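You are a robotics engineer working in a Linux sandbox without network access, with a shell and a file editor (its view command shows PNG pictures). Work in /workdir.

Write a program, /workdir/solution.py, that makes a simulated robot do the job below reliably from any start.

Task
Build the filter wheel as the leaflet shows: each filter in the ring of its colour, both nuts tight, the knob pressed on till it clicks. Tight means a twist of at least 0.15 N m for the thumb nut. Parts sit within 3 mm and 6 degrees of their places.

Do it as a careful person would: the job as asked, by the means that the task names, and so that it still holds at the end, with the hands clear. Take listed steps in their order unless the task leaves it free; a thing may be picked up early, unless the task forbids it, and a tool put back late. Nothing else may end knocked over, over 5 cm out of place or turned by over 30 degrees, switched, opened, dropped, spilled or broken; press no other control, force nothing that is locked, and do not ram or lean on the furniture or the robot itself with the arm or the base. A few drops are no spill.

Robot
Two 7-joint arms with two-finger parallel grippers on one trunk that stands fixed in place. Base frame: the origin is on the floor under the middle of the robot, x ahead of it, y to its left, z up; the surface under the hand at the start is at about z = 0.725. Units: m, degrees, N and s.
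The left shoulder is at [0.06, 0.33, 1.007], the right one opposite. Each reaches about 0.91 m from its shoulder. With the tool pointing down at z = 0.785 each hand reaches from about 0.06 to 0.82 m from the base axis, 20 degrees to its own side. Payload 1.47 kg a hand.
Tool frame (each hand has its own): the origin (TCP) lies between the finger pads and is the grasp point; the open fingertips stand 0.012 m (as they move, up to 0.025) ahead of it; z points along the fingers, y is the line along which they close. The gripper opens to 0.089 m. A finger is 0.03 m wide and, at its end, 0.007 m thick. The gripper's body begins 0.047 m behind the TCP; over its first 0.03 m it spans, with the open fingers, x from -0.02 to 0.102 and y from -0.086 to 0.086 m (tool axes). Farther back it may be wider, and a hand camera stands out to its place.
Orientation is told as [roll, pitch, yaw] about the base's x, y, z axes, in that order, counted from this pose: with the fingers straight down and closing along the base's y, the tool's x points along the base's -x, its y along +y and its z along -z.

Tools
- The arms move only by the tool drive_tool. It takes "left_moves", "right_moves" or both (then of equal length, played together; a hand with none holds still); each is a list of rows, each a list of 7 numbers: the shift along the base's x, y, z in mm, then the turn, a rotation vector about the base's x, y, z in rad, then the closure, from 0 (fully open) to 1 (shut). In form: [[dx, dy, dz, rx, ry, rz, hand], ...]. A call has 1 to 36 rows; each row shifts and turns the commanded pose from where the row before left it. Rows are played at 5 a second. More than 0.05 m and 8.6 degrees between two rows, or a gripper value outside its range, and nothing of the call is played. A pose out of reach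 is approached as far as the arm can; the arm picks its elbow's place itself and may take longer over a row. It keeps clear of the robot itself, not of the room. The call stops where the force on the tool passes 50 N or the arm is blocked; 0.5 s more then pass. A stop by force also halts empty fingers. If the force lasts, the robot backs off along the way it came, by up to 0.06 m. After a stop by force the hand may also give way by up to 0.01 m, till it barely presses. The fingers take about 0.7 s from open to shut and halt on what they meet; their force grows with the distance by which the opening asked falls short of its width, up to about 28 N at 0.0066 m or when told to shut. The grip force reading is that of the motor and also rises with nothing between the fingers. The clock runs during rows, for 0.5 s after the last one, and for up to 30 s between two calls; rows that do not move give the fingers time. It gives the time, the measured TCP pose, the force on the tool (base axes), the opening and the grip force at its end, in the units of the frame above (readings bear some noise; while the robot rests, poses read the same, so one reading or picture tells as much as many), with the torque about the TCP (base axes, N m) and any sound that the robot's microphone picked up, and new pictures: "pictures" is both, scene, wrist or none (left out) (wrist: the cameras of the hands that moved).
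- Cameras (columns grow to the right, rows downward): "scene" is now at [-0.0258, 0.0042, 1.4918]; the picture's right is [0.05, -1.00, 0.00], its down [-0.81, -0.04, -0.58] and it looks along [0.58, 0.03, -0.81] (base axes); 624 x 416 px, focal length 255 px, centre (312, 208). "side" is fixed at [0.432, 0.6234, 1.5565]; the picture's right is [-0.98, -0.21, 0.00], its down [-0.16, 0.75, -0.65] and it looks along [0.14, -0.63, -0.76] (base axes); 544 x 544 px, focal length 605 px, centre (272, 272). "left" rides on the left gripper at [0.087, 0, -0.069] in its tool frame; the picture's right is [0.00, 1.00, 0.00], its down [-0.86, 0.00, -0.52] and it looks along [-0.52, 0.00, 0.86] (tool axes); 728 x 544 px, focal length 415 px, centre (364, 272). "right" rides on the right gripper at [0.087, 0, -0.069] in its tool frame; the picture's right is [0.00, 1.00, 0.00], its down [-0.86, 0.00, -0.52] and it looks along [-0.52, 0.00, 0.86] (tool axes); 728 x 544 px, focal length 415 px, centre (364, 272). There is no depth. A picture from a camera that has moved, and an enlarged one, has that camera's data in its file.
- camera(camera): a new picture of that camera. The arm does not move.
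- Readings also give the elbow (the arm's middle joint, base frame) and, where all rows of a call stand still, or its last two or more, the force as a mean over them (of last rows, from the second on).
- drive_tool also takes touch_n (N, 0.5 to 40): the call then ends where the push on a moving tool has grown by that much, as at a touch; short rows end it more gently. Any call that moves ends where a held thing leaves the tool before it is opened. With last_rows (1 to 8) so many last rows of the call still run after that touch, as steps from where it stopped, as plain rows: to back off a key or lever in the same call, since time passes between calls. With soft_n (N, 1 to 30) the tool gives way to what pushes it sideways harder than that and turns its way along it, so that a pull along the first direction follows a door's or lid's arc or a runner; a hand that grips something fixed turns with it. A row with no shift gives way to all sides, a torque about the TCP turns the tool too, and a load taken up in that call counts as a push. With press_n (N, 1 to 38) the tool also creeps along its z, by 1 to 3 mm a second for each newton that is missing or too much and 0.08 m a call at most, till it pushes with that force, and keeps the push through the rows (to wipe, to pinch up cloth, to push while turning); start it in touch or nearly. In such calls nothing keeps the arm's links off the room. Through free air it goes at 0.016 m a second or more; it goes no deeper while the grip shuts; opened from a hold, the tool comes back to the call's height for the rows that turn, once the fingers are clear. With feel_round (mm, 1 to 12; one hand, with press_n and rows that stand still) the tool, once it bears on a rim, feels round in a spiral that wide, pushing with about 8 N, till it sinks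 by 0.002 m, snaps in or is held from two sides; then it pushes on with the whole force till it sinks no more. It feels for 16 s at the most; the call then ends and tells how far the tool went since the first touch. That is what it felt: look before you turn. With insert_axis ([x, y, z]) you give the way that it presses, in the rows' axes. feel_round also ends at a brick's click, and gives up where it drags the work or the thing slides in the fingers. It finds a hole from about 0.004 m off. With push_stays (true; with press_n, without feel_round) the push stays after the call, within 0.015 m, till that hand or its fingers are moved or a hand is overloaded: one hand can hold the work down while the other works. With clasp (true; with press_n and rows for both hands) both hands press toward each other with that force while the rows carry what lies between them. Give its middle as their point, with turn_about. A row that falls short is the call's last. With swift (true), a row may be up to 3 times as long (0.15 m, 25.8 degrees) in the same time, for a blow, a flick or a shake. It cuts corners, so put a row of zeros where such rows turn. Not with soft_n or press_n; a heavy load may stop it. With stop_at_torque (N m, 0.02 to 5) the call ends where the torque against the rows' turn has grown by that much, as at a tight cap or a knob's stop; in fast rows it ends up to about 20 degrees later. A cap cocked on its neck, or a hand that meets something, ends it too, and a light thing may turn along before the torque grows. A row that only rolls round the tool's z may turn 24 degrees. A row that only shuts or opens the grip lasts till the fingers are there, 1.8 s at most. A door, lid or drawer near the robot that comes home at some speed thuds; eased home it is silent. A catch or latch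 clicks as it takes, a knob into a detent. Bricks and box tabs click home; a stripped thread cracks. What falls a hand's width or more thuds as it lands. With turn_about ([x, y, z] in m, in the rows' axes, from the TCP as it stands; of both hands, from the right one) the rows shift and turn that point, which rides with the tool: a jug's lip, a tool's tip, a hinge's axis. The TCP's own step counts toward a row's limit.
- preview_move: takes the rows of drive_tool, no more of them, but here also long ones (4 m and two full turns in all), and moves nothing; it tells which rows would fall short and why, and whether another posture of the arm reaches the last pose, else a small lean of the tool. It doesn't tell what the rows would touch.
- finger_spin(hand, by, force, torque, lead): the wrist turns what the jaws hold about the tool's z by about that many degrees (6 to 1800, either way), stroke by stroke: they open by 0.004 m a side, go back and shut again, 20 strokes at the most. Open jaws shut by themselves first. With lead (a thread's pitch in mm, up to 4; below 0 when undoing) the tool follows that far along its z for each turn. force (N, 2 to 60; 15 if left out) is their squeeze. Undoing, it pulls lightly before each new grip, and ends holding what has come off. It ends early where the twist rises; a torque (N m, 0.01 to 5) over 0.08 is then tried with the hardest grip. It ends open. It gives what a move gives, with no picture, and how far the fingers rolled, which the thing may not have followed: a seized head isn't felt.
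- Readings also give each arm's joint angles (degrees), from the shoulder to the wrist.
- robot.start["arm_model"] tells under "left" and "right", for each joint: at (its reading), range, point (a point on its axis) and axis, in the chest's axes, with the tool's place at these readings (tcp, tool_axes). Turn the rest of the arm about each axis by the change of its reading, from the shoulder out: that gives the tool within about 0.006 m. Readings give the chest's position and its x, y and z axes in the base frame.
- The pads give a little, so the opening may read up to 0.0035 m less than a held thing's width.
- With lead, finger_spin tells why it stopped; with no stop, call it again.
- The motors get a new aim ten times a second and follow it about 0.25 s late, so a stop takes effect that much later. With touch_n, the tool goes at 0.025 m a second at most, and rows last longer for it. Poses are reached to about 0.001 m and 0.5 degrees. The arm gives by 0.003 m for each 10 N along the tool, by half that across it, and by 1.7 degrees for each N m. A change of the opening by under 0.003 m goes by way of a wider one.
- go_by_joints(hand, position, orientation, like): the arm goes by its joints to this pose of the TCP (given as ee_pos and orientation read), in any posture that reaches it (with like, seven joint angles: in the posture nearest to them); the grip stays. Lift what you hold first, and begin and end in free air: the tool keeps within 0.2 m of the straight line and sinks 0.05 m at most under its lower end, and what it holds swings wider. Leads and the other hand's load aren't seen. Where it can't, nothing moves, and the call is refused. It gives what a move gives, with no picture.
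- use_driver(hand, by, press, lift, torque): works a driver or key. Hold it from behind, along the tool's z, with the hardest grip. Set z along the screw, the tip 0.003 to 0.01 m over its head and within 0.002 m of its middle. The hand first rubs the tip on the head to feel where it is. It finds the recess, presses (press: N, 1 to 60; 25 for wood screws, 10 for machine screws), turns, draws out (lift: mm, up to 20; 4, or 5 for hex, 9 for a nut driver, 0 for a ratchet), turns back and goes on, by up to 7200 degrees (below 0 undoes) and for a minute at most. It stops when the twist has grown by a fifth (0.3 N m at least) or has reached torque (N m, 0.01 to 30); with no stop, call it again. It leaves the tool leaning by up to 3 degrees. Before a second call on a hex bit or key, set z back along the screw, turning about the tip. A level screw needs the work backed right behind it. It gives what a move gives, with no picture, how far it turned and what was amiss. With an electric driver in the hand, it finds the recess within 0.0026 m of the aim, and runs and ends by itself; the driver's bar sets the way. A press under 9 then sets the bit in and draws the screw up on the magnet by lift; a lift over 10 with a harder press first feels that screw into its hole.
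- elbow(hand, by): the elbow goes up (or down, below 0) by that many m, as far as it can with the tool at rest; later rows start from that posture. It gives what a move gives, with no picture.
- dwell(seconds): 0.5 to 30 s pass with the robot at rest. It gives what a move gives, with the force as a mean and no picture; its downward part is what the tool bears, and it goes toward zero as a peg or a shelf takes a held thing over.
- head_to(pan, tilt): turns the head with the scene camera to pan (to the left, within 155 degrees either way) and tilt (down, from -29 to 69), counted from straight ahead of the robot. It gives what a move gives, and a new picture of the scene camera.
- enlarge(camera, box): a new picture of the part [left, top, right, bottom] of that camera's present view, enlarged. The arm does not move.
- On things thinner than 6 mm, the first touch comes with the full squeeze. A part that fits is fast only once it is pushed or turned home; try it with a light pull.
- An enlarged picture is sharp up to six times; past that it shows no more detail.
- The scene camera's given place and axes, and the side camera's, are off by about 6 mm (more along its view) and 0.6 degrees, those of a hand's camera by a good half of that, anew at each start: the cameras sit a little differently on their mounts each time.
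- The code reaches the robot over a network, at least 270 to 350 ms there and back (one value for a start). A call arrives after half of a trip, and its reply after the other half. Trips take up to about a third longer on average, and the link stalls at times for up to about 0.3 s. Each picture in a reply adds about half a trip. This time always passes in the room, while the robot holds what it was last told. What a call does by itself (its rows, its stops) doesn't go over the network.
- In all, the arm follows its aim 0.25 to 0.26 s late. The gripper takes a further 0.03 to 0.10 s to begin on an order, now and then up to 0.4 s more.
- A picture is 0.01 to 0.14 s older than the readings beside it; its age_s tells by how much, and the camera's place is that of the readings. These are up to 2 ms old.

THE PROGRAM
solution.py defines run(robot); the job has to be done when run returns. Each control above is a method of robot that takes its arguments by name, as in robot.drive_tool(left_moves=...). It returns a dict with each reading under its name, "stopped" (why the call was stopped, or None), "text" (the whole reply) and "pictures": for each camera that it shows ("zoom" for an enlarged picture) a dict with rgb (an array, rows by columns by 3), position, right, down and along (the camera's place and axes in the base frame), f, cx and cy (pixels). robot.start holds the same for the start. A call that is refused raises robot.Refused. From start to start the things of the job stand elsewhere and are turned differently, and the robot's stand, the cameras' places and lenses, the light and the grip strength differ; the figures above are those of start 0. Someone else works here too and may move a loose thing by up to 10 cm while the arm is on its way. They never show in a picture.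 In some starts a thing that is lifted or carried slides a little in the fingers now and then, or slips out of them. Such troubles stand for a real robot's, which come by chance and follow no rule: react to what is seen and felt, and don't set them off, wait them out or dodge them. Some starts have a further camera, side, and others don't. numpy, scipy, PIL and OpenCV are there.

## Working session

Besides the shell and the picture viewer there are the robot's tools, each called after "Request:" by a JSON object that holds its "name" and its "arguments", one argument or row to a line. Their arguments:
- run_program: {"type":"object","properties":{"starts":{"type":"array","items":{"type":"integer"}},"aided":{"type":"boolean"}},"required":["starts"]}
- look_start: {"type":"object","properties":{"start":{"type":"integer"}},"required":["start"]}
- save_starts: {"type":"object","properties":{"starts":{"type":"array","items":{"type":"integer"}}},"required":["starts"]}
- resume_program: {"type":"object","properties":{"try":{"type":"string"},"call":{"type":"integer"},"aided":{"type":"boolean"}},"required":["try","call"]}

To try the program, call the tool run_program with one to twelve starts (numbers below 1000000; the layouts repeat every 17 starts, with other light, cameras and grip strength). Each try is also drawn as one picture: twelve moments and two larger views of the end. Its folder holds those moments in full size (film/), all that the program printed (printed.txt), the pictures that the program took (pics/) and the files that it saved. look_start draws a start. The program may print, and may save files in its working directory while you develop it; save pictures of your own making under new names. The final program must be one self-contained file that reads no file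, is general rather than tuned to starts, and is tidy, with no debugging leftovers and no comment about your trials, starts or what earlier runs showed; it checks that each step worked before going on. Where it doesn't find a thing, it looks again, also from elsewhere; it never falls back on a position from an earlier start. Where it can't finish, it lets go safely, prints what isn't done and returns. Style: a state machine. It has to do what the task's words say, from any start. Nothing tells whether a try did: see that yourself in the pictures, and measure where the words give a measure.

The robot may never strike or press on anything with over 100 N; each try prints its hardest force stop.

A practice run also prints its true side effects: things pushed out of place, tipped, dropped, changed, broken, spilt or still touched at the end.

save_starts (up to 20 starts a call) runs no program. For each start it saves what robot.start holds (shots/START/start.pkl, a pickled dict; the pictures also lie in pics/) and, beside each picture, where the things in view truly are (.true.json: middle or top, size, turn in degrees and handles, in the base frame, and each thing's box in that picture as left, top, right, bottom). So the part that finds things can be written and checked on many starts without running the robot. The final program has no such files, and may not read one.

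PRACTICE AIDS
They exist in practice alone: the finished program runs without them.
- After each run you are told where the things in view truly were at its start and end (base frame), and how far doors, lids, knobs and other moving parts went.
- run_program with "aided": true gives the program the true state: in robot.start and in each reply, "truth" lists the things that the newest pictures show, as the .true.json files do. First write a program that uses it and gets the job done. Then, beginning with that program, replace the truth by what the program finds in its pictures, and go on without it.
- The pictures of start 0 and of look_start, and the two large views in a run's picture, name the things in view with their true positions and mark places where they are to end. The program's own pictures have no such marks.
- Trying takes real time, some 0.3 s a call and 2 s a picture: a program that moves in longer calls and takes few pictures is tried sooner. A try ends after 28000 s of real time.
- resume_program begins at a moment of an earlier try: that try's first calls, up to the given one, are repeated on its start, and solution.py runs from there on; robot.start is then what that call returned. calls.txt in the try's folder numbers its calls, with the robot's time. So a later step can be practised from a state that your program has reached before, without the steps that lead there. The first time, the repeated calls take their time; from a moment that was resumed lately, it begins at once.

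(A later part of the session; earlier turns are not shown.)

Request:
{"name": "run_program", "arguments": {
  "starts": [0],
  "aided": true
}}

```text
start 0: the program ran to its end; ended at 17 s after 16 calls; force stops 0; side effects: none; picture: runs/003_start0/film.png
truly, at the start (base frame, m): spacer bush middle [0.641, -0.104, 0.731], turned -22.0 degrees; filter disc middle [0.403, 0.187, 0.738], turned -68.0 degrees; purple filter middle [0.686, 0.095, 0.734], turned 12.0 degrees; blue filter middle [0.407, -0.24, 0.734], turned -103.0 degrees; teal filter middle [0.509, -0.131, 0.734], turned -119.0 degrees; green filter middle [0.428, -0.129, 0.734], turned 56.0 degrees; yellow filter middle [0.583, -0.187, 0.734], turned -14.0 degrees; orange filter middle [0.717, 0.138, 0.734], turned -175.0 degrees; red filter middle [0.576, -0.123, 0.734], turned 174.0 degrees; white filter middle [0.653, -0.255, 0.734], turned 13.0 degrees; bridge bar middle [0.644, 0.256, 0.73], turned -93.0 degrees; thumb nut middle [0.407, -0.04, 0.733], turned 84.0 degrees; thumb nut middle [0.47, 0.032, 0.733], turned 134.0 degrees; wheel knob middle [0.72, -0.008, 0.735], turned -97.0 degrees; clamp washer middle [0.505, -0.425, 0.729], turned -90.0 degrees; rotor thumb nut middle [0.58, -0.42, 0.733], turned 90.0 degrees
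truly, at the end (base frame, m): spacer bush middle [0.641, -0.104, 0.731], turned -22.0 degrees; filter disc middle [0.403, 0.187, 0.738], turned -68.0 degrees; purple filter middle [0.686, 0.095, 0.734], turned 12.0 degrees; blue filter middle [0.407, -0.24, 0.734], turned -103.0 degrees; teal filter middle [0.509, -0.131, 0.734], turned -119.0 degrees; green filter middle [0.428, -0.129, 0.734], turned 56.0 degrees; yellow filter middle [0.583, -0.187, 0.734], turned -14.0 degrees; orange filter middle [0.717, 0.138, 0.734], turned -175.0 degrees; red filter middle [0.576, -0.123, 0.734], turned 174.0 degrees; white filter middle [0.653, -0.255, 0.734], turned 13.0 degrees; bridge bar middle [0.644, 0.256, 0.73], turned -93.0 degrees; thumb nut middle [0.407, -0.04, 0.733], turned 84.0 degrees; thumb nut middle [0.47, 0.032, 0.733], turned 134.0 degrees; wheel knob middle [0.72, -0.008, 0.735], turned -97.0 degrees; filter wheel leaflet middle [0.87, 0.017, 0.858], turned -91.0 degrees; clamp washer middle [0.505, -0.425, 0.729], turned -90.0 degrees
{'position': array([0.5116, 0.0199, 0.9781]), 'right': array([-0.    ,  1.    , -0.0022]), 'down': array([0.1512, 0.0022, 0.9885]), 'along': array([ 9.885e-01, -3.000e-04, -1.512e-01]), 'f': 2082.4, 'cx': -607.5, 'cy': 161.5, 'age_s': 0.068} (544, 728, 3)
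```

```bash
cd /workdir; ls runs/003_start0
```

```text
calls.txt
film
film.png
full.png
full2.png
pics
printed.txt
solution.py
z00.png
z01.png
z02.png
z03.png
z04.png
z05.png
z06.png
z07.png
z08.png
z09.png
z10.png
z11.png
```

View /workdir/runs/003_start0/full2.png

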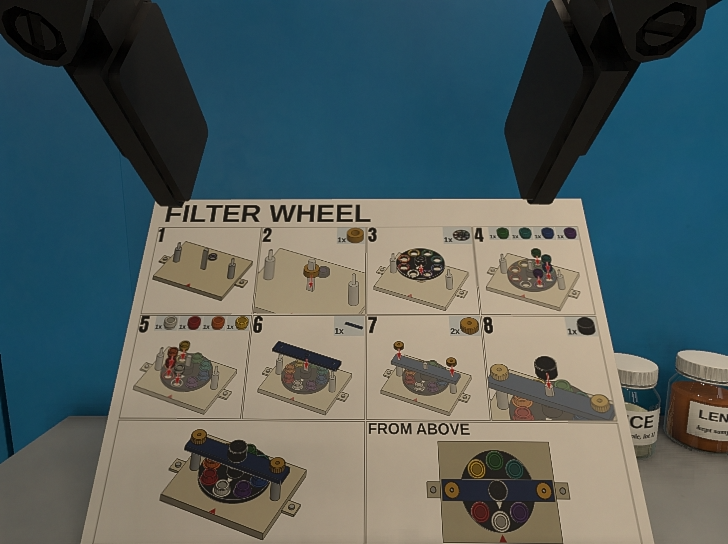

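```bash
cd /workdir/runs/003_start0; python3 -c "
from PIL import Image
def m(ids,name):
    M=Image.new('RGB',(728*2,544*((len(ids)+1)//2)))
    for k,i in enumerate(ids): M.paste(Image.open(f'z{i:02d}.png'),((k%2)*728,(k//2)*544))
    M.save('/workdir/w/'+name)
m([11,10,9,8],'l1.png'); m([7,6,5,4],'l2.png'); m([3,2,1,0],'l3.png')
"
```

```text
(no output)
```

View /workdir/w/l1.png

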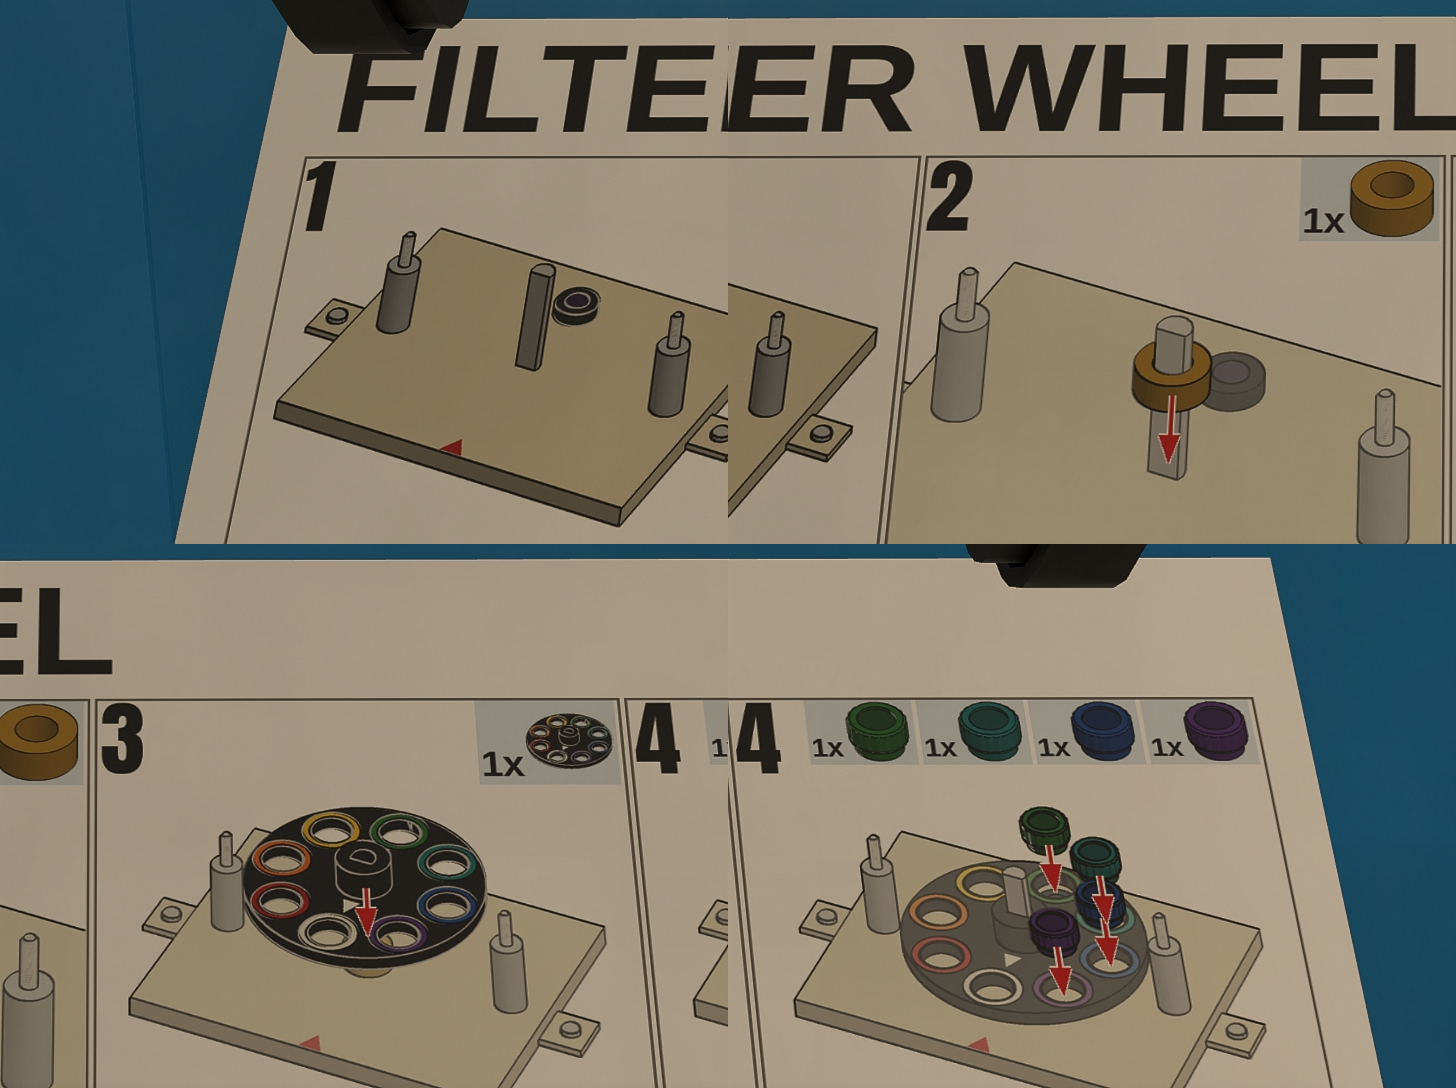

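View /workdir/w/l2.png

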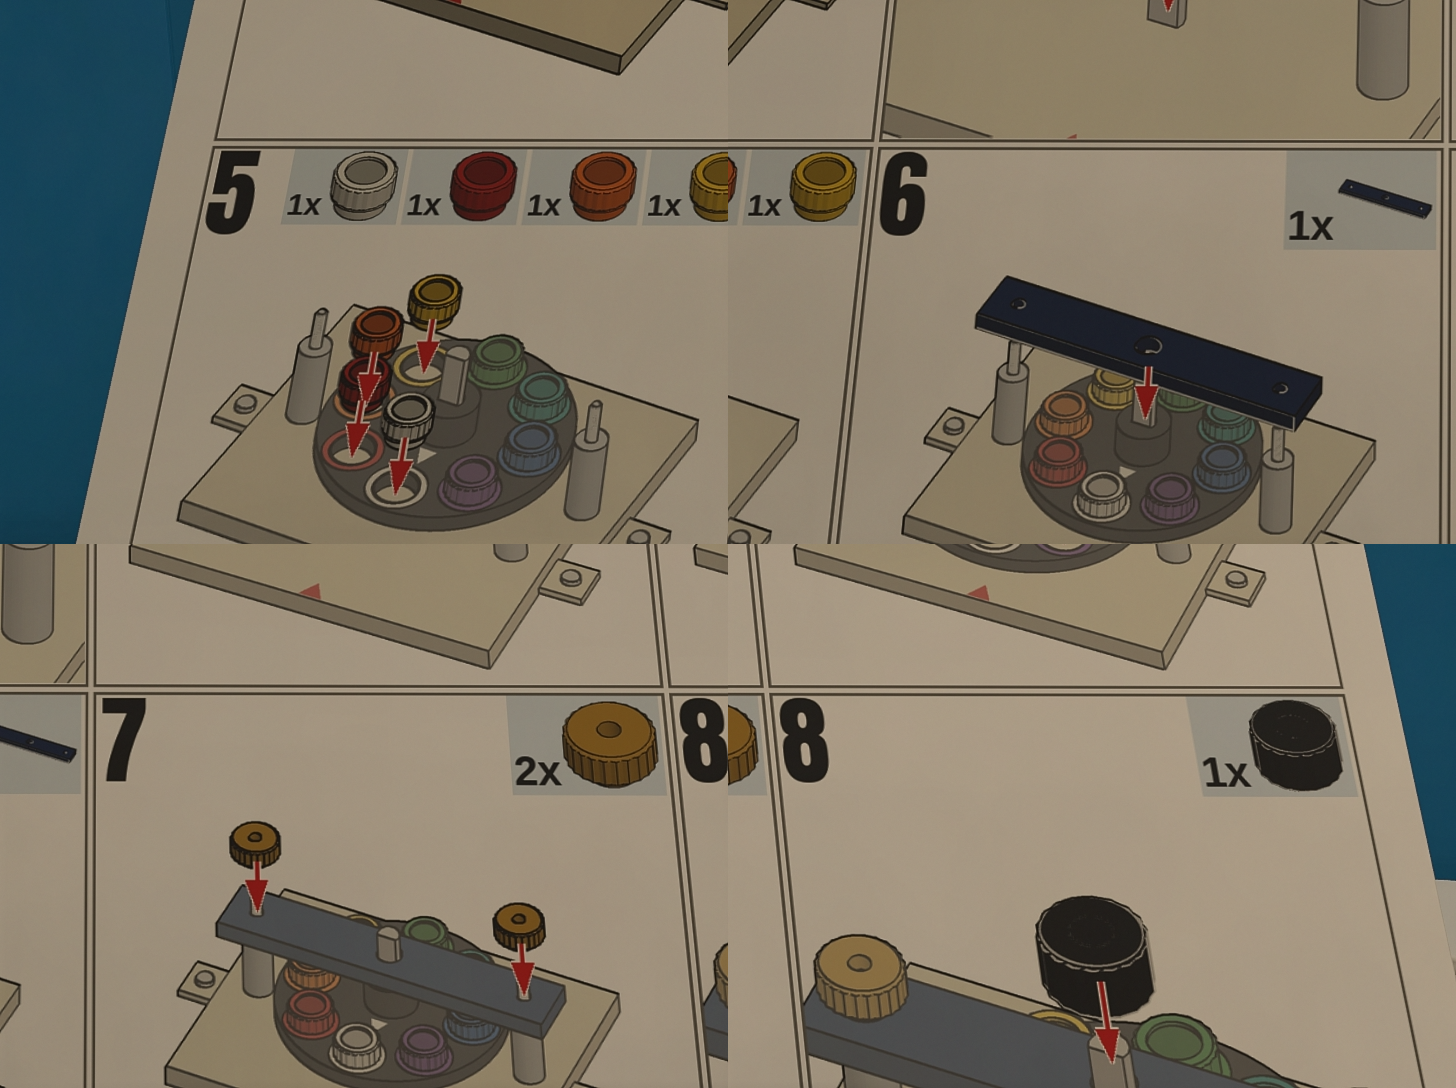

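```bash
cd /workdir; cat > solution.py <<'EOF'
import numpy as np, pickle
from PIL import Image
from scipy.spatial.transform import Rotation as Rot
def proj(p,X):
    d=np.array(X)-p["position"]
    z=d@p["along"]
    return p["cx"]+p["f"]*(d@p["right"])/z, p["cy"]+p["f"]*(d@p["down"])/z, z
def run(robot):
    S={}
    def shot(name,X,rad,hand="left"):
        p=robot.camera(camera=hand)["pictures"][hand]
        u,v,z=proj(p,X)
        h=max(rad*p["f"]/z,46); w=h*728/544
        u=min(max(u,w),728-w); v=min(max(v,h),544-h)
        r=robot.enlarge(camera=hand,box=[int(u-w),int(v-h),int(u+w),int(v+h)])
        Image.fromarray(r["pictures"]["zoom"]["rgb"]).save(name+".png")
        Image.fromarray(p["rgb"]).save(name+"_full.png")
        S[name]=(p,r["pictures"]["zoom"])
    def look(name,X,rad,pitch,dist,yaw=0):
        R=Rot.from_euler("xyz",[0,pitch,yaw],degrees=True).as_matrix()@np.diag([-1,1,-1])
        al=R@np.array([-0.52,0,0.856]); dn=R@np.array([-0.856,0,-0.52])
        d=al-0.15*dn; d/=np.linalg.norm(d)
        cam=np.array(X)-dist*d
        tcp=cam-R@np.array([0.087,0,-0.069])
        try:
            r=robot.go_by_joints(hand="left",position=list(tcp),orientation=[0,pitch,yaw])
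        except robot.Refused as e:
            print(name,e); return
        shot(name,X,rad)
    robot.go_by_joints(hand="right",position=[0.35,-0.45,1.05],orientation=[0,0,0])
    look("disc_top",[0.403,0.187,0.738],0.07,22,0.2)
    shot("disc_hub",[0.403,0.187,0.751],0.02)
    look("disc_side",[0.403,0.187,0.738],0.05,-30,0.25)
    look("base_top",[0.595,0.02,0.76],0.09,22,0.25)
    shot("shaft_top",[0.595,0.02,0.80],0.02)
    look("base_side",[0.595,0.02,0.76],0.07,-30,0.28)
    look("knob_top",[0.72,-0.008,0.745],0.02,22,0.17)
    look("knob_side",[0.72,-0.008,0.735],0.02,-10,0.2)
    look("nut_side",[0.47,0.032,0.733],0.02,-30,0.22)
    look("filt_side",[0.428,-0.129,0.733],0.02,-30,0.22)
    look("bush_side",[0.641,-0.104,0.731],0.02,0,0.2)
    look("bar_top",[0.644,0.256,0.735],0.08,22,0.2)
    pickle.dump(S,open("S.pkl","wb"))
EOF
```

```text
(no output)
```

Request:
{"name": "run_program", "arguments": {
  "starts": [0],
  "aided": true
}}

```text
start 0: the program ran to its end; ended at 32 s after 27 calls; force stops 0; side effects: none; picture: runs/004_start0/film.png
truly, at the start (base frame, m): spacer bush middle [0.641, -0.104, 0.731], turned -22.0 degrees; filter disc middle [0.403, 0.187, 0.738], turned -68.0 degrees; purple filter middle [0.686, 0.095, 0.734], turned 12.0 degrees; blue filter middle [0.407, -0.24, 0.734], turned -103.0 degrees; teal filter middle [0.509, -0.131, 0.734], turned -119.0 degrees; green filter middle [0.428, -0.129, 0.734], turned 56.0 degrees; yellow filter middle [0.583, -0.187, 0.734], turned -14.0 degrees; orange filter middle [0.717, 0.138, 0.734], turned -175.0 degrees; red filter middle [0.576, -0.123, 0.734], turned 174.0 degrees; white filter middle [0.653, -0.255, 0.734], turned 13.0 degrees;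 bridge bar middle [0.644, 0.256, 0.73], turned -93.0 degrees; thumb nut middle [0.407, -0.04, 0.733], turned 84.0 degrees; thumb nut middle [0.47, 0.032, 0.733], turned 134.0 degrees; wheel knob middle [0.72, -0.008, 0.735], turned -97.0 degrees; clamp washer middle [0.505, -0.425, 0.729], turned -90.0 degrees; rotor thumb nut middle [0.58, -0.42, 0.733], turned 90.0 degrees
truly, at the end (base frame, m): spacer bush middle [0.641, -0.104, 0.731], turned -22.0 degrees; filter disc middle [0.403, 0.187, 0.738], turned -68.0 degrees; purple filter middle [0.686, 0.095, 0.734], turned 12.0 degrees; blue filter middle [0.407, -0.24, 0.734], turned -103.0 degrees; teal filter middle [0.509, -0.131, 0.734], turned -119.0 degrees; green filter middle [0.428, -0.129, 0.734], turned 56.0 degrees; yellow filter middle [0.583, -0.187, 0.734], turned -14.0 degrees; orange filter middle [0.717, 0.138, 0.734], turned -175.0 degrees; red filter middle [0.576, -0.123, 0.734], turned 174.0 degrees; white filter middle [0.653, -0.255, 0.734], turned 13.0 degrees; bridge bar middle [0.644, 0.256, 0.73], turned -93.0 degrees; thumb nut middle [0.407, -0.04, 0.733], turned 84.0 degrees; thumb nut middle [0.47, 0.032, 0.733], turned 134.0 degrees; wheel knob middle [0.72, -0.008, 0.735], turned -97.0 degrees; clamp washer middle [0.505, -0.425, 0.729], turned -90.0 degrees; rotor thumb nut middle [0.58, -0.42, 0.733], turned 90.0 degrees
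base_top it found no way there; nothing moved
knob_top it found no way there; nothing moved
bush_side it found no way there; nothing moved
bar_top it found no way there; nothing moved
```

```bash
cd /workdir; cat > w/mont.py <<'EOF'
import sys
from PIL import Image, ImageDraw
out=sys.argv[1]; cols=int(sys.argv[2]); sc=float(sys.argv[3]); fs=sys.argv[4:]
ims=[Image.open(f).convert('RGB') for f in fs]
w=int(max(i.width for i in ims)*sc); h=int(max(i.height for i in ims)*sc)
M=Image.new('RGB',(w*cols,h*((len(ims)+cols-1)//cols)))
for k,(f,i) in enumerate(zip(fs,ims)):
    i=i.resize((int(i.width*sc),int(i.height*sc)),Image.LANCZOS)
    ImageDraw.Draw(i).text((3,3),'/'.join(f.split('/')[-3:])[-48:],fill=(255,255,0))
    M.paste(i,((k%cols)*w,(k//cols)*h))
M.save(out)
EOF
cd runs/004_start0; python3 ../../w/mont.py ../../w/m.png 2 1 disc_top.png disc_hub.png disc_side.png base_side.png;  python3 ../../w/mont.py ../../w/m2.png 2 1 knob_side.png nut_side.png filt_side.png ../003_start0/z01.png
```

```text
(no output)
```

View /workdir/w/m.png

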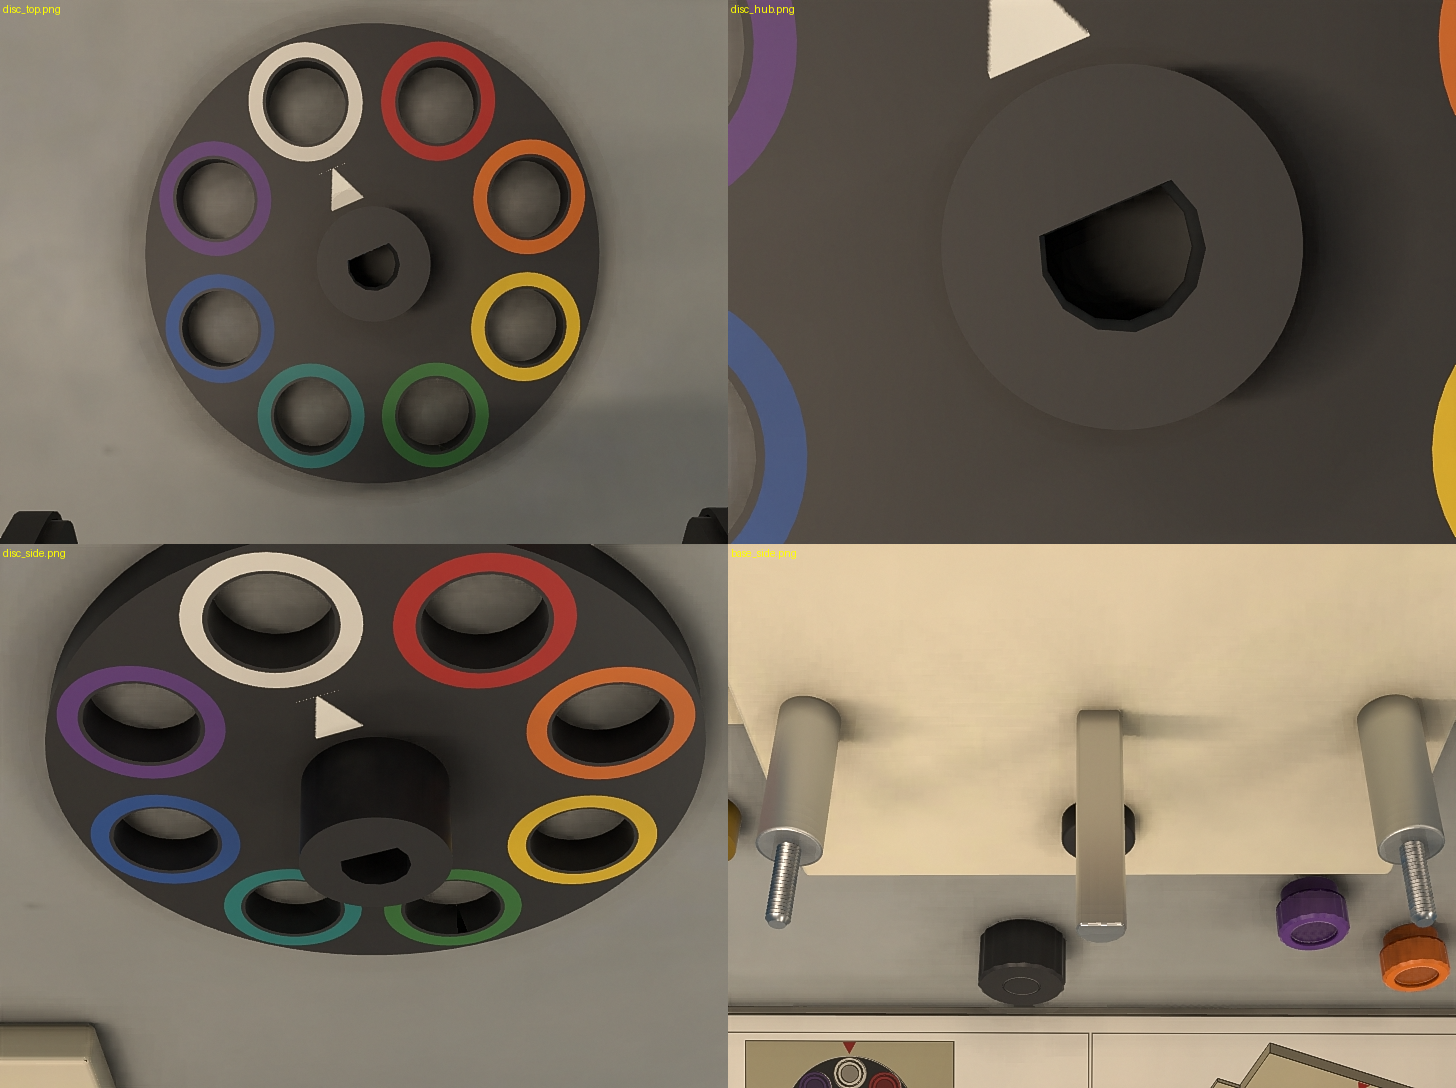

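View /workdir/w/m2.png

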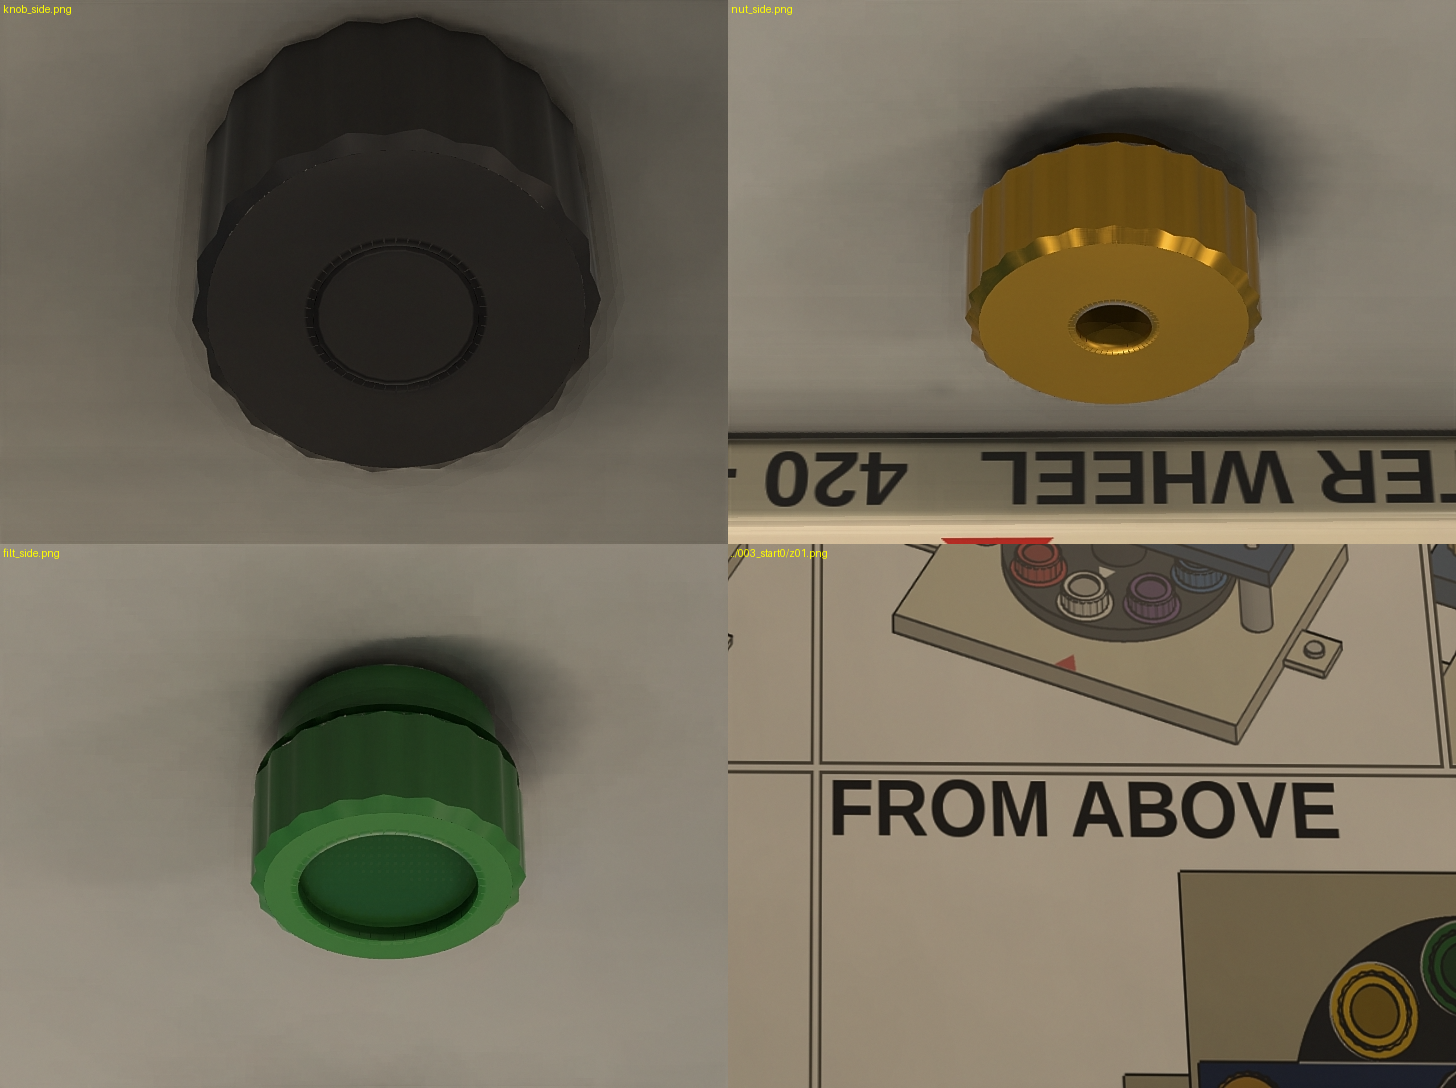

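```bash
cd /workdir; cat > solution.py <<'EOF'
import numpy as np, pickle, os, sys, time
from PIL import Image
from scipy.spatial.transform import Rotation as Rot
D=np.diag([-1.,1,-1])
def proj(p,X):
    d=np.array(X)-p["position"]
    z=d@p["along"]
    return p["cx"]+p["f"]*(d@p["right"])/z, p["cy"]+p["f"]*(d@p["down"])/z, z
def run(robot):
    S={}
    print(os.getcwd(), os.path.exists("/workdir/w/mont.py"), os.cpu_count())
    robot.go_by_joints(hand="right",position=[0.35,-0.45,1.05],orientation=[0,0,0])
    r=robot.head_to(pan=0,tilt=25)
    sc=r["pictures"]["scene"]
    X=np.array([0.50,0.05,1.10])
    v=X+[0,0,0.05]-sc["position"]; v/=np.linalg.norm(v)
    def shot(name,rad,X):
        u,vv,z=proj(sc,X); h=rad*sc["f"]/z; w=1.5*h
        r=robot.enlarge(camera="scene",box=[int(u-w),int(vv-h),int(u+w),int(vv+h)])
        rd=robot.dwell(seconds=0.5)
        S[name]=(r["pictures"]["zoom"],{k:v for k,v in rd.items() if k!="pictures"})
        Image.fromarray(r["pictures"]["zoom"]["rgb"]).save(name+".png")
    z=np.array([0,0,-1.]); z-=v*(z@v); z/=np.linalg.norm(z)
    # view along tool x
    for name,x in (("front",v),("side",np.cross(z,v))):
        R=np.c_[x,np.cross(z,x),z]
        e=Rot.from_matrix(R@D).as_euler("xyz",degrees=True)
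        try: r=robot.go_by_joints(hand="left",position=list(X),orientation=list(e))
        except robot.Refused as ex:
            print(name,ex); continue
        for c in (0,0.5,0.72,1.0):
            r=robot.drive_tool(left_moves=[[0,0,0,0,0,0,c]]*3,pictures="none")
            print(name,c,r["left_gripper_width"],r["left_finger_force"],r["time"])
            if name=="front" or c in(0,0.72): shot(f"{name}_{c}",0.09,X-0.05*z)
        if name=="side": shot("side_big",0.18,X-0.12*z)
        robot.drive_tool(left_moves=[[0,0,0,0,0,0,0]]*3,pictures="none")
    r=robot.go_by_joints(hand="left",position=[0.5,0.15,0.9],orientation=[0,0,90])
    print(r["left_joint angles"])
    for k in range(8):
        if k>=3: r=robot.drive_tool(left_moves=[[(1,-1)[k%2]*10,0,0,0,0,0,0]],pictures="none")
        else: r=robot.dwell(seconds=0.5)
        c=robot.camera(camera="left"); p=c["pictures"]["left"]
        print(r["time"],r["left_ee_pos"],r["left_orientation"],p["position"],p["along"],p["right"],r["left_joint angles"], c.get("left_ee_pos"))
    print(list(c.keys()),list(r.keys()))
    r=robot.preview_move(left_moves=[[100,0,0,0,0,0,0]]*4)
    print(r)
    pickle.dump(S,open("S.pkl","wb"))
EOF
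```

```text
(no output)
```

Request:
{"name": "run_program", "arguments": {
  "starts": [0]
}}

```text
start 0: the program ran to its end; ended at 21 s after 22 calls; force stops 0; side effects: none; picture: runs/005_start0/film.png
truly, at the start (base frame, m): spacer bush middle [0.641, -0.104, 0.731], turned -22.0 degrees; filter disc middle [0.403, 0.187, 0.738], turned -68.0 degrees; purple filter middle [0.686, 0.095, 0.734], turned 12.0 degrees; blue filter middle [0.407, -0.24, 0.734], turned -103.0 degrees; teal filter middle [0.509, -0.131, 0.734], turned -119.0 degrees; green filter middle [0.428, -0.129, 0.734], turned 56.0 degrees; yellow filter middle [0.583, -0.187, 0.734], turned -14.0 degrees; orange filter middle [0.717, 0.138, 0.734], turned -175.0 degrees; red filter middle [0.576, -0.123, 0.734], turned 174.0 degrees; white filter middle [0.653, -0.255, 0.734], turned 13.0 degrees; bridge bar middle [0.644, 0.256, 0.73], turned -93.0 degrees; thumb nut middle [0.407, -0.04, 0.733], turned 84.0 degrees; thumb nut middle [0.47, 0.032, 0.733], turned 134.0 degrees; wheel knob middle [0.72, -0.008, 0.735], turned -97.0 degrees; clamp washer middle [0.505, -0.425, 0.729], turned -90.0 degrees; rotor thumb nut middle [0.58, -0.42, 0.733], turned 90.0 degrees
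truly, at the end (base frame, m): spacer bush middle [0.641, -0.104, 0.731], turned -22.0 degrees; filter disc middle [0.403, 0.187, 0.738], turned -68.0 degrees; purple filter middle [0.686, 0.095, 0.734], turned 12.0 degrees; blue filter middle [0.407, -0.24, 0.734], turned -103.0 degrees; teal filter middle [0.509, -0.131, 0.734], turned -119.0 degrees; green filter middle [0.428, -0.129, 0.734], turned 56.0 degrees; yellow filter middle [0.583, -0.187, 0.734], turned -14.0 degrees; orange filter middle [0.717, 0.138, 0.734], turned -175.0 degrees; red filter middle [0.576, -0.123, 0.734], turned 174.0 degrees; white filter middle [0.653, -0.255, 0.734], turned 13.0 degrees; bridge bar middle [0.644, 0.256, 0.73], turned -93.0 degrees; thumb nut middle [0.407, -0.04, 0.733], turned 84.0 degrees; thumb nut middle [0.47, 0.032, 0.733], turned 134.0 degrees; wheel knob middle [0.72, -0.008, 0.735], turned -97.0 degrees; clamp washer middle [0.505, -0.425, 0.729], turned -90.0 degrees; rotor middle [0.54, -0.54, 0.738], turned -70.0 degrees
/workdir/runs/005_start0 True 2
front it found no way there; nothing moved
side it found no way there; nothing moved
[22.2, 5.6, -0.2, 121.9, 0.4, 52.5, -68.2]
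8.1 [0.5003, 0.1506, 0.8999] [0.1, 0.2, 89.8] [0.4998 0.0641 0.9698] [-6.000e-04  5.142e-01 -8.577e-01] [-1.      0.0034  0.0027] [22.2, 5.6, -0.2, 121.9, 0.3, 52.6, -68.3] None
10.0 [0.5003, 0.1506, 0.8998] [0.1, 0.2, 89.8] [0.4998 0.0641 0.9698] [-6.000e-04  5.142e-01 -8.577e-01] [-1.      0.0034  0.0027] [22.2, 5.6, -0.2, 121.9, 0.3, 52.6, -68.3] None
11.8 [0.5003, 0.1506, 0.8998] [0.1, 0.2, 89.8] [0.4998 0.0641 0.9698] [-6.000e-04  5.142e-01 -8.577e-01] [-1.      0.0034  0.0027] [22.2, 5.6, -0.2, 121.9, 0.3, 52.6, -68.3] None
13.4 [0.4896, 0.1501, 0.8994] [0.1, 0.2, 89.8] [0.4896 0.0639 0.9698] [-4.000e-04  5.141e-01 -8.576e-01] [-1.      0.0038  0.0027] [22.5, 3.9, 0.1, 124.1, 0.3, 52.1, -67.7] None
15.0 [0.5003, 0.1505, 0.8996] [0.2, 0.2, 89.8] [0.5    0.064  0.9699] [-7.000e-04  5.144e-01 -8.575e-01] [-1.      0.0034  0.0029] [22.1, 5.6, -0.1, 121.9, 0.3, 52.6, -68.3] None
16.6 [0.4901, 0.1508, 0.8999] [0.1, 0.2, 89.8] [0.4898 0.0645 0.9704] [-5.000e-04  5.141e-01 -8.577e-01] [-1.      0.0034  0.0025] [22.4, 3.8, 0.2, 124.0, 0.3, 52.1, -67.8] None
18.2 [0.4998, 0.1504, 0.8999] [0.2, 0.2, 89.8] [0.4996 0.0641 0.9705] [-0.0009  0.5142 -0.8577] [-1.      0.0035  0.0032] [22.1, 5.5, 0.0, 121.9, 0.3, 52.7, -68.3] None
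19.7 [0.4901, 0.1498, 0.901] [0.1, 0.2, 89.8] [0.4895 0.0638 0.9709] [-8.000e-04  5.143e-01 -8.576e-01] [-1.      0.0034  0.003 ] [22.3, 3.8, 0.3, 123.9, 0.3, 52.3, -67.7] None
['stopped', 'text', 'taken', 'pictures'] ['stopped', 'text', 'time', 'left_ee_pos', 'left_orientation', 'left_force', 'left_wrist_torque', 'left_gripper_width', 'left_finger_force', 'left_joint angles', 'left_elbow', 'right_ee_pos', 'right_orientation', 'right_force', 'right_wrist_torque', 'right_gripper_width', 'right_finger_force', 'right_joint angles', 'right_elbow', "left joints allow a turn about the tool's z of", 'chest position', 'chest axes', 'head pan, tilt', 'pictures']
{'stopped': None, 'text': 'left hand would fall short: row 3, 4 (row 3: the arm is stretched; short by 0.045 m and 0.0 degrees; no clear posture reaches the last pose from here)', 'left hand would fall short': 'row 3, 4 (row 3: the arm is stretched; short by 0.045 m and 0.0 degrees; no clear posture reaches the last pose from here)', 'pictures': {}}
```

```bash
cd /workdir; cat > solution.py <<'EOF'
import numpy as np, pickle, os, sys, time
from PIL import Image
from scipy.spatial.transform import Rotation as Rot
D=np.diag([-1.,1,-1])
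def proj(p,X):
    d=np.array(X)-p["position"]
    z=d@p["along"]
    return p["cx"]+p["f"]*(d@p["right"])/z, p["cy"]+p["f"]*(d@p["down"])/z, z
def run(robot):
    S={}
    robot.go_by_joints(hand="right",position=[0.35,-0.45,1.05],orientation=[0,0,0])
    r=robot.head_to(pan=0,tilt=25)
    sc=r["pictures"]["scene"]
    X=np.array([0.50,0.05,1.22])
    def shot(name,rad,X):
        u,vv,z=proj(sc,X); h=rad*sc["f"]/z; w=1.5*h
        r=robot.enlarge(camera="scene",box=[int(u-w),int(vv-h),int(u+w),int(vv+h)])
        rd=robot.dwell(seconds=0.5)
        S[name]=(r["pictures"]["zoom"],{k:v for k,v in rd.items() if k!="pictures"})
        Image.fromarray(r["pictures"]["zoom"]["rgb"]).save(name+".png")
    v=X-sc["position"]; v/=np.linalg.norm(v)
    z=np.array([0,-1,-0.5]); z-=v*(z@v); z/=np.linalg.norm(z)
    for name,x in (("front",v),("side",np.cross(z,v))):
        R=np.c_[x,np.cross(z,x),z]
        e=Rot.from_matrix(R@D).as_euler("xyz",degrees=True)
        try: r=robot.go_by_joints(hand="left",position=list(X),orientation=list(e))
        except robot.Refused as ex:
            print(name,ex); continue
        for c in (0,0.5,0.72,1.0):
            r=robot.drive_tool(left_moves=[[0,0,0,0,0,0,c]]*3,pictures="none")
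            print(name,c,r["left_gripper_width"],r["left_finger_force"],r["time"])
            if name=="front" or c in(0,0.72): shot(f"{name}_{c}",0.09,X-0.03*z)
        shot(name+"_big",0.18,X-0.12*z)
        robot.drive_tool(left_moves=[[0,0,0,0,0,0,0]]*3,pictures="none")
    pickle.dump(S,open("S.pkl","wb"))
EOF
```

```text
(no output)
```

Request:
{"name": "run_program", "arguments": {
  "starts": [0],
  "aided": true
}}

```text
start 0: the program ran to its end; ended at 45 s after 30 calls; force stops 0; side effects: none; picture: runs/006_start0/film.png
truly, at the start (base frame, m): spacer bush middle [0.641, -0.104, 0.731], turned -22.0 degrees; filter disc middle [0.403, 0.187, 0.738], turned -68.0 degrees; purple filter middle [0.686, 0.095, 0.734], turned 12.0 degrees; blue filter middle [0.407, -0.24, 0.734], turned -103.0 degrees; teal filter middle [0.509, -0.131, 0.734], turned -119.0 degrees; green filter middle [0.428, -0.129, 0.734], turned 56.0 degrees; yellow filter middle [0.583, -0.187, 0.734], turned -14.0 degrees; orange filter middle [0.717, 0.138, 0.734], turned -175.0 degrees; red filter middle [0.576, -0.123, 0.734], turned 174.0 degrees; white filter middle [0.653, -0.255, 0.734], turned 13.0 degrees; bridge bar middle [0.644, 0.256, 0.73], turned -93.0 degrees; thumb nut middle [0.407, -0.04, 0.733], turned 84.0 degrees; thumb nut middle [0.47, 0.032, 0.733], turned 134.0 degrees; wheel knob middle [0.72, -0.008, 0.735], turned -97.0 degrees; clamp washer middle [0.505, -0.425, 0.729], turned -90.0 degrees; rotor thumb nut middle [0.58, -0.42, 0.733], turned 90.0 degrees
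truly, at the end (base frame, m): spacer bush middle [0.641, -0.104, 0.731], turned -22.0 degrees; filter disc middle [0.403, 0.187, 0.738], turned -68.0 degrees; purple filter middle [0.686, 0.095, 0.734], turned 12.0 degrees; blue filter middle [0.407, -0.24, 0.734], turned -103.0 degrees; teal filter middle [0.509, -0.131, 0.734], turned -119.0 degrees; green filter middle [0.428, -0.129, 0.734], turned 56.0 degrees; yellow filter middle [0.583, -0.187, 0.734], turned -14.0 degrees; orange filter middle [0.717, 0.138, 0.734], turned -175.0 degrees; red filter middle [0.576, -0.123, 0.734], turned 174.0 degrees; white filter middle [0.653, -0.255, 0.734], turned 13.0 degrees; bridge bar middle [0.644, 0.256, 0.73], turned -93.0 degrees; thumb nut middle [0.407, -0.04, 0.733], turned 84.0 degrees; thumb nut middle [0.47, 0.032, 0.733], turned 134.0 degrees; wheel knob middle [0.72, -0.008, 0.735], turned -97.0 degrees; clamp washer middle [0.505, -0.425, 0.729], turned -90.0 degrees; rotor middle [0.54, -0.54, 0.738], turned -70.0 degrees
front 0 0.0888 0.2 9.1
front 0.5 0.0441 0.0 13.1
front 0.72 0.0252 0.0 16.8
front 1.0 0.0003 21.5 20.8
side 0 0.0888 0.0 31.4
side 0.5 0.0444 0.1 35.4
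side 0.72 0.0244 0.1 37.0
side 1.0 0.0001 23.3 41.0
```

```bash
cd /workdir; cat > w/grip.py <<'EOF'
import pickle,numpy as np,cv2
from scipy.spatial.transform import Rotation as Rot
S=pickle.load(open('runs/006_start0/S.pkl','rb'))
D=np.diag([-1.,1,-1])
def rect(name,ax,a0,a1,z0,z1,res):
    p,rd=S[name]
    R=Rot.from_euler('xyz',rd['left_orientation'],degrees=True).as_matrix()@D
    t=np.array(rd['left_ee_pos'])
    a=np.arange(a0,a1,res); z=np.arange(z0,z1,res)
    A,Z=np.meshgrid(a,z)
    X=t+A[...,None]*R[:,ax]/1000+Z[...,None]*R[:,2]/1000-p['position']
    d=X@p['along']
    im=cv2.remap(p['rgb'],(p['cx']+p['f']*(X@p['right'])/d).astype('f'),(p['cy']+p['f']*(X@p['down'])/d).astype('f'),cv2.INTER_CUBIC)
    im=(255*(im/255.)**0.5).astype('uint8')
    st=10 if res<0.4 else 20
    for v in range(int(a0)//st*st,int(a1),st):
        x=int((v-a0)/res); im[:,max(x,0)]=im[:,max(x,0)]*0.7+np.array([255,255,0])*0.3; 
        if v%(2*st)==0: cv2.putText(im,str(v),(x,10),0,0.35,(255,0,0))
    for v in range(int(z0)//st*st,int(z1),st):
        y=int((v-z0)/res); im[max(y,0)]=im[max(y,0)]*0.7+np.array([255,255,0])*0.3; cv2.putText(im,str(v),(0,y),0,0.35,(255,0,0))
    cv2.imwrite(f'w/g_{name}.png',im[...,::-1])
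for n in('front_0','front_0.5','front_0.72'): rect(n,1,-90,90,-90,40,0.25)
rect('side_0.72',0,-50,130,-90,40,0.25)
rect('side_big',0,-120,160,-300,40,0.5); rect('front_big',1,-140,140,-300,40,0.5)
EOF
python3 w/grip.py; python3 w/mont.py w/m.png 2 1 w/g_front_0.png w/g_front_0.5.png w/g_front_0.72.png w/g_side_0.72.png;  python3 w/mont.py w/m2.png 2 1 w/g_side_big.png w/g_front_big.png
```

```text
(no output)
```

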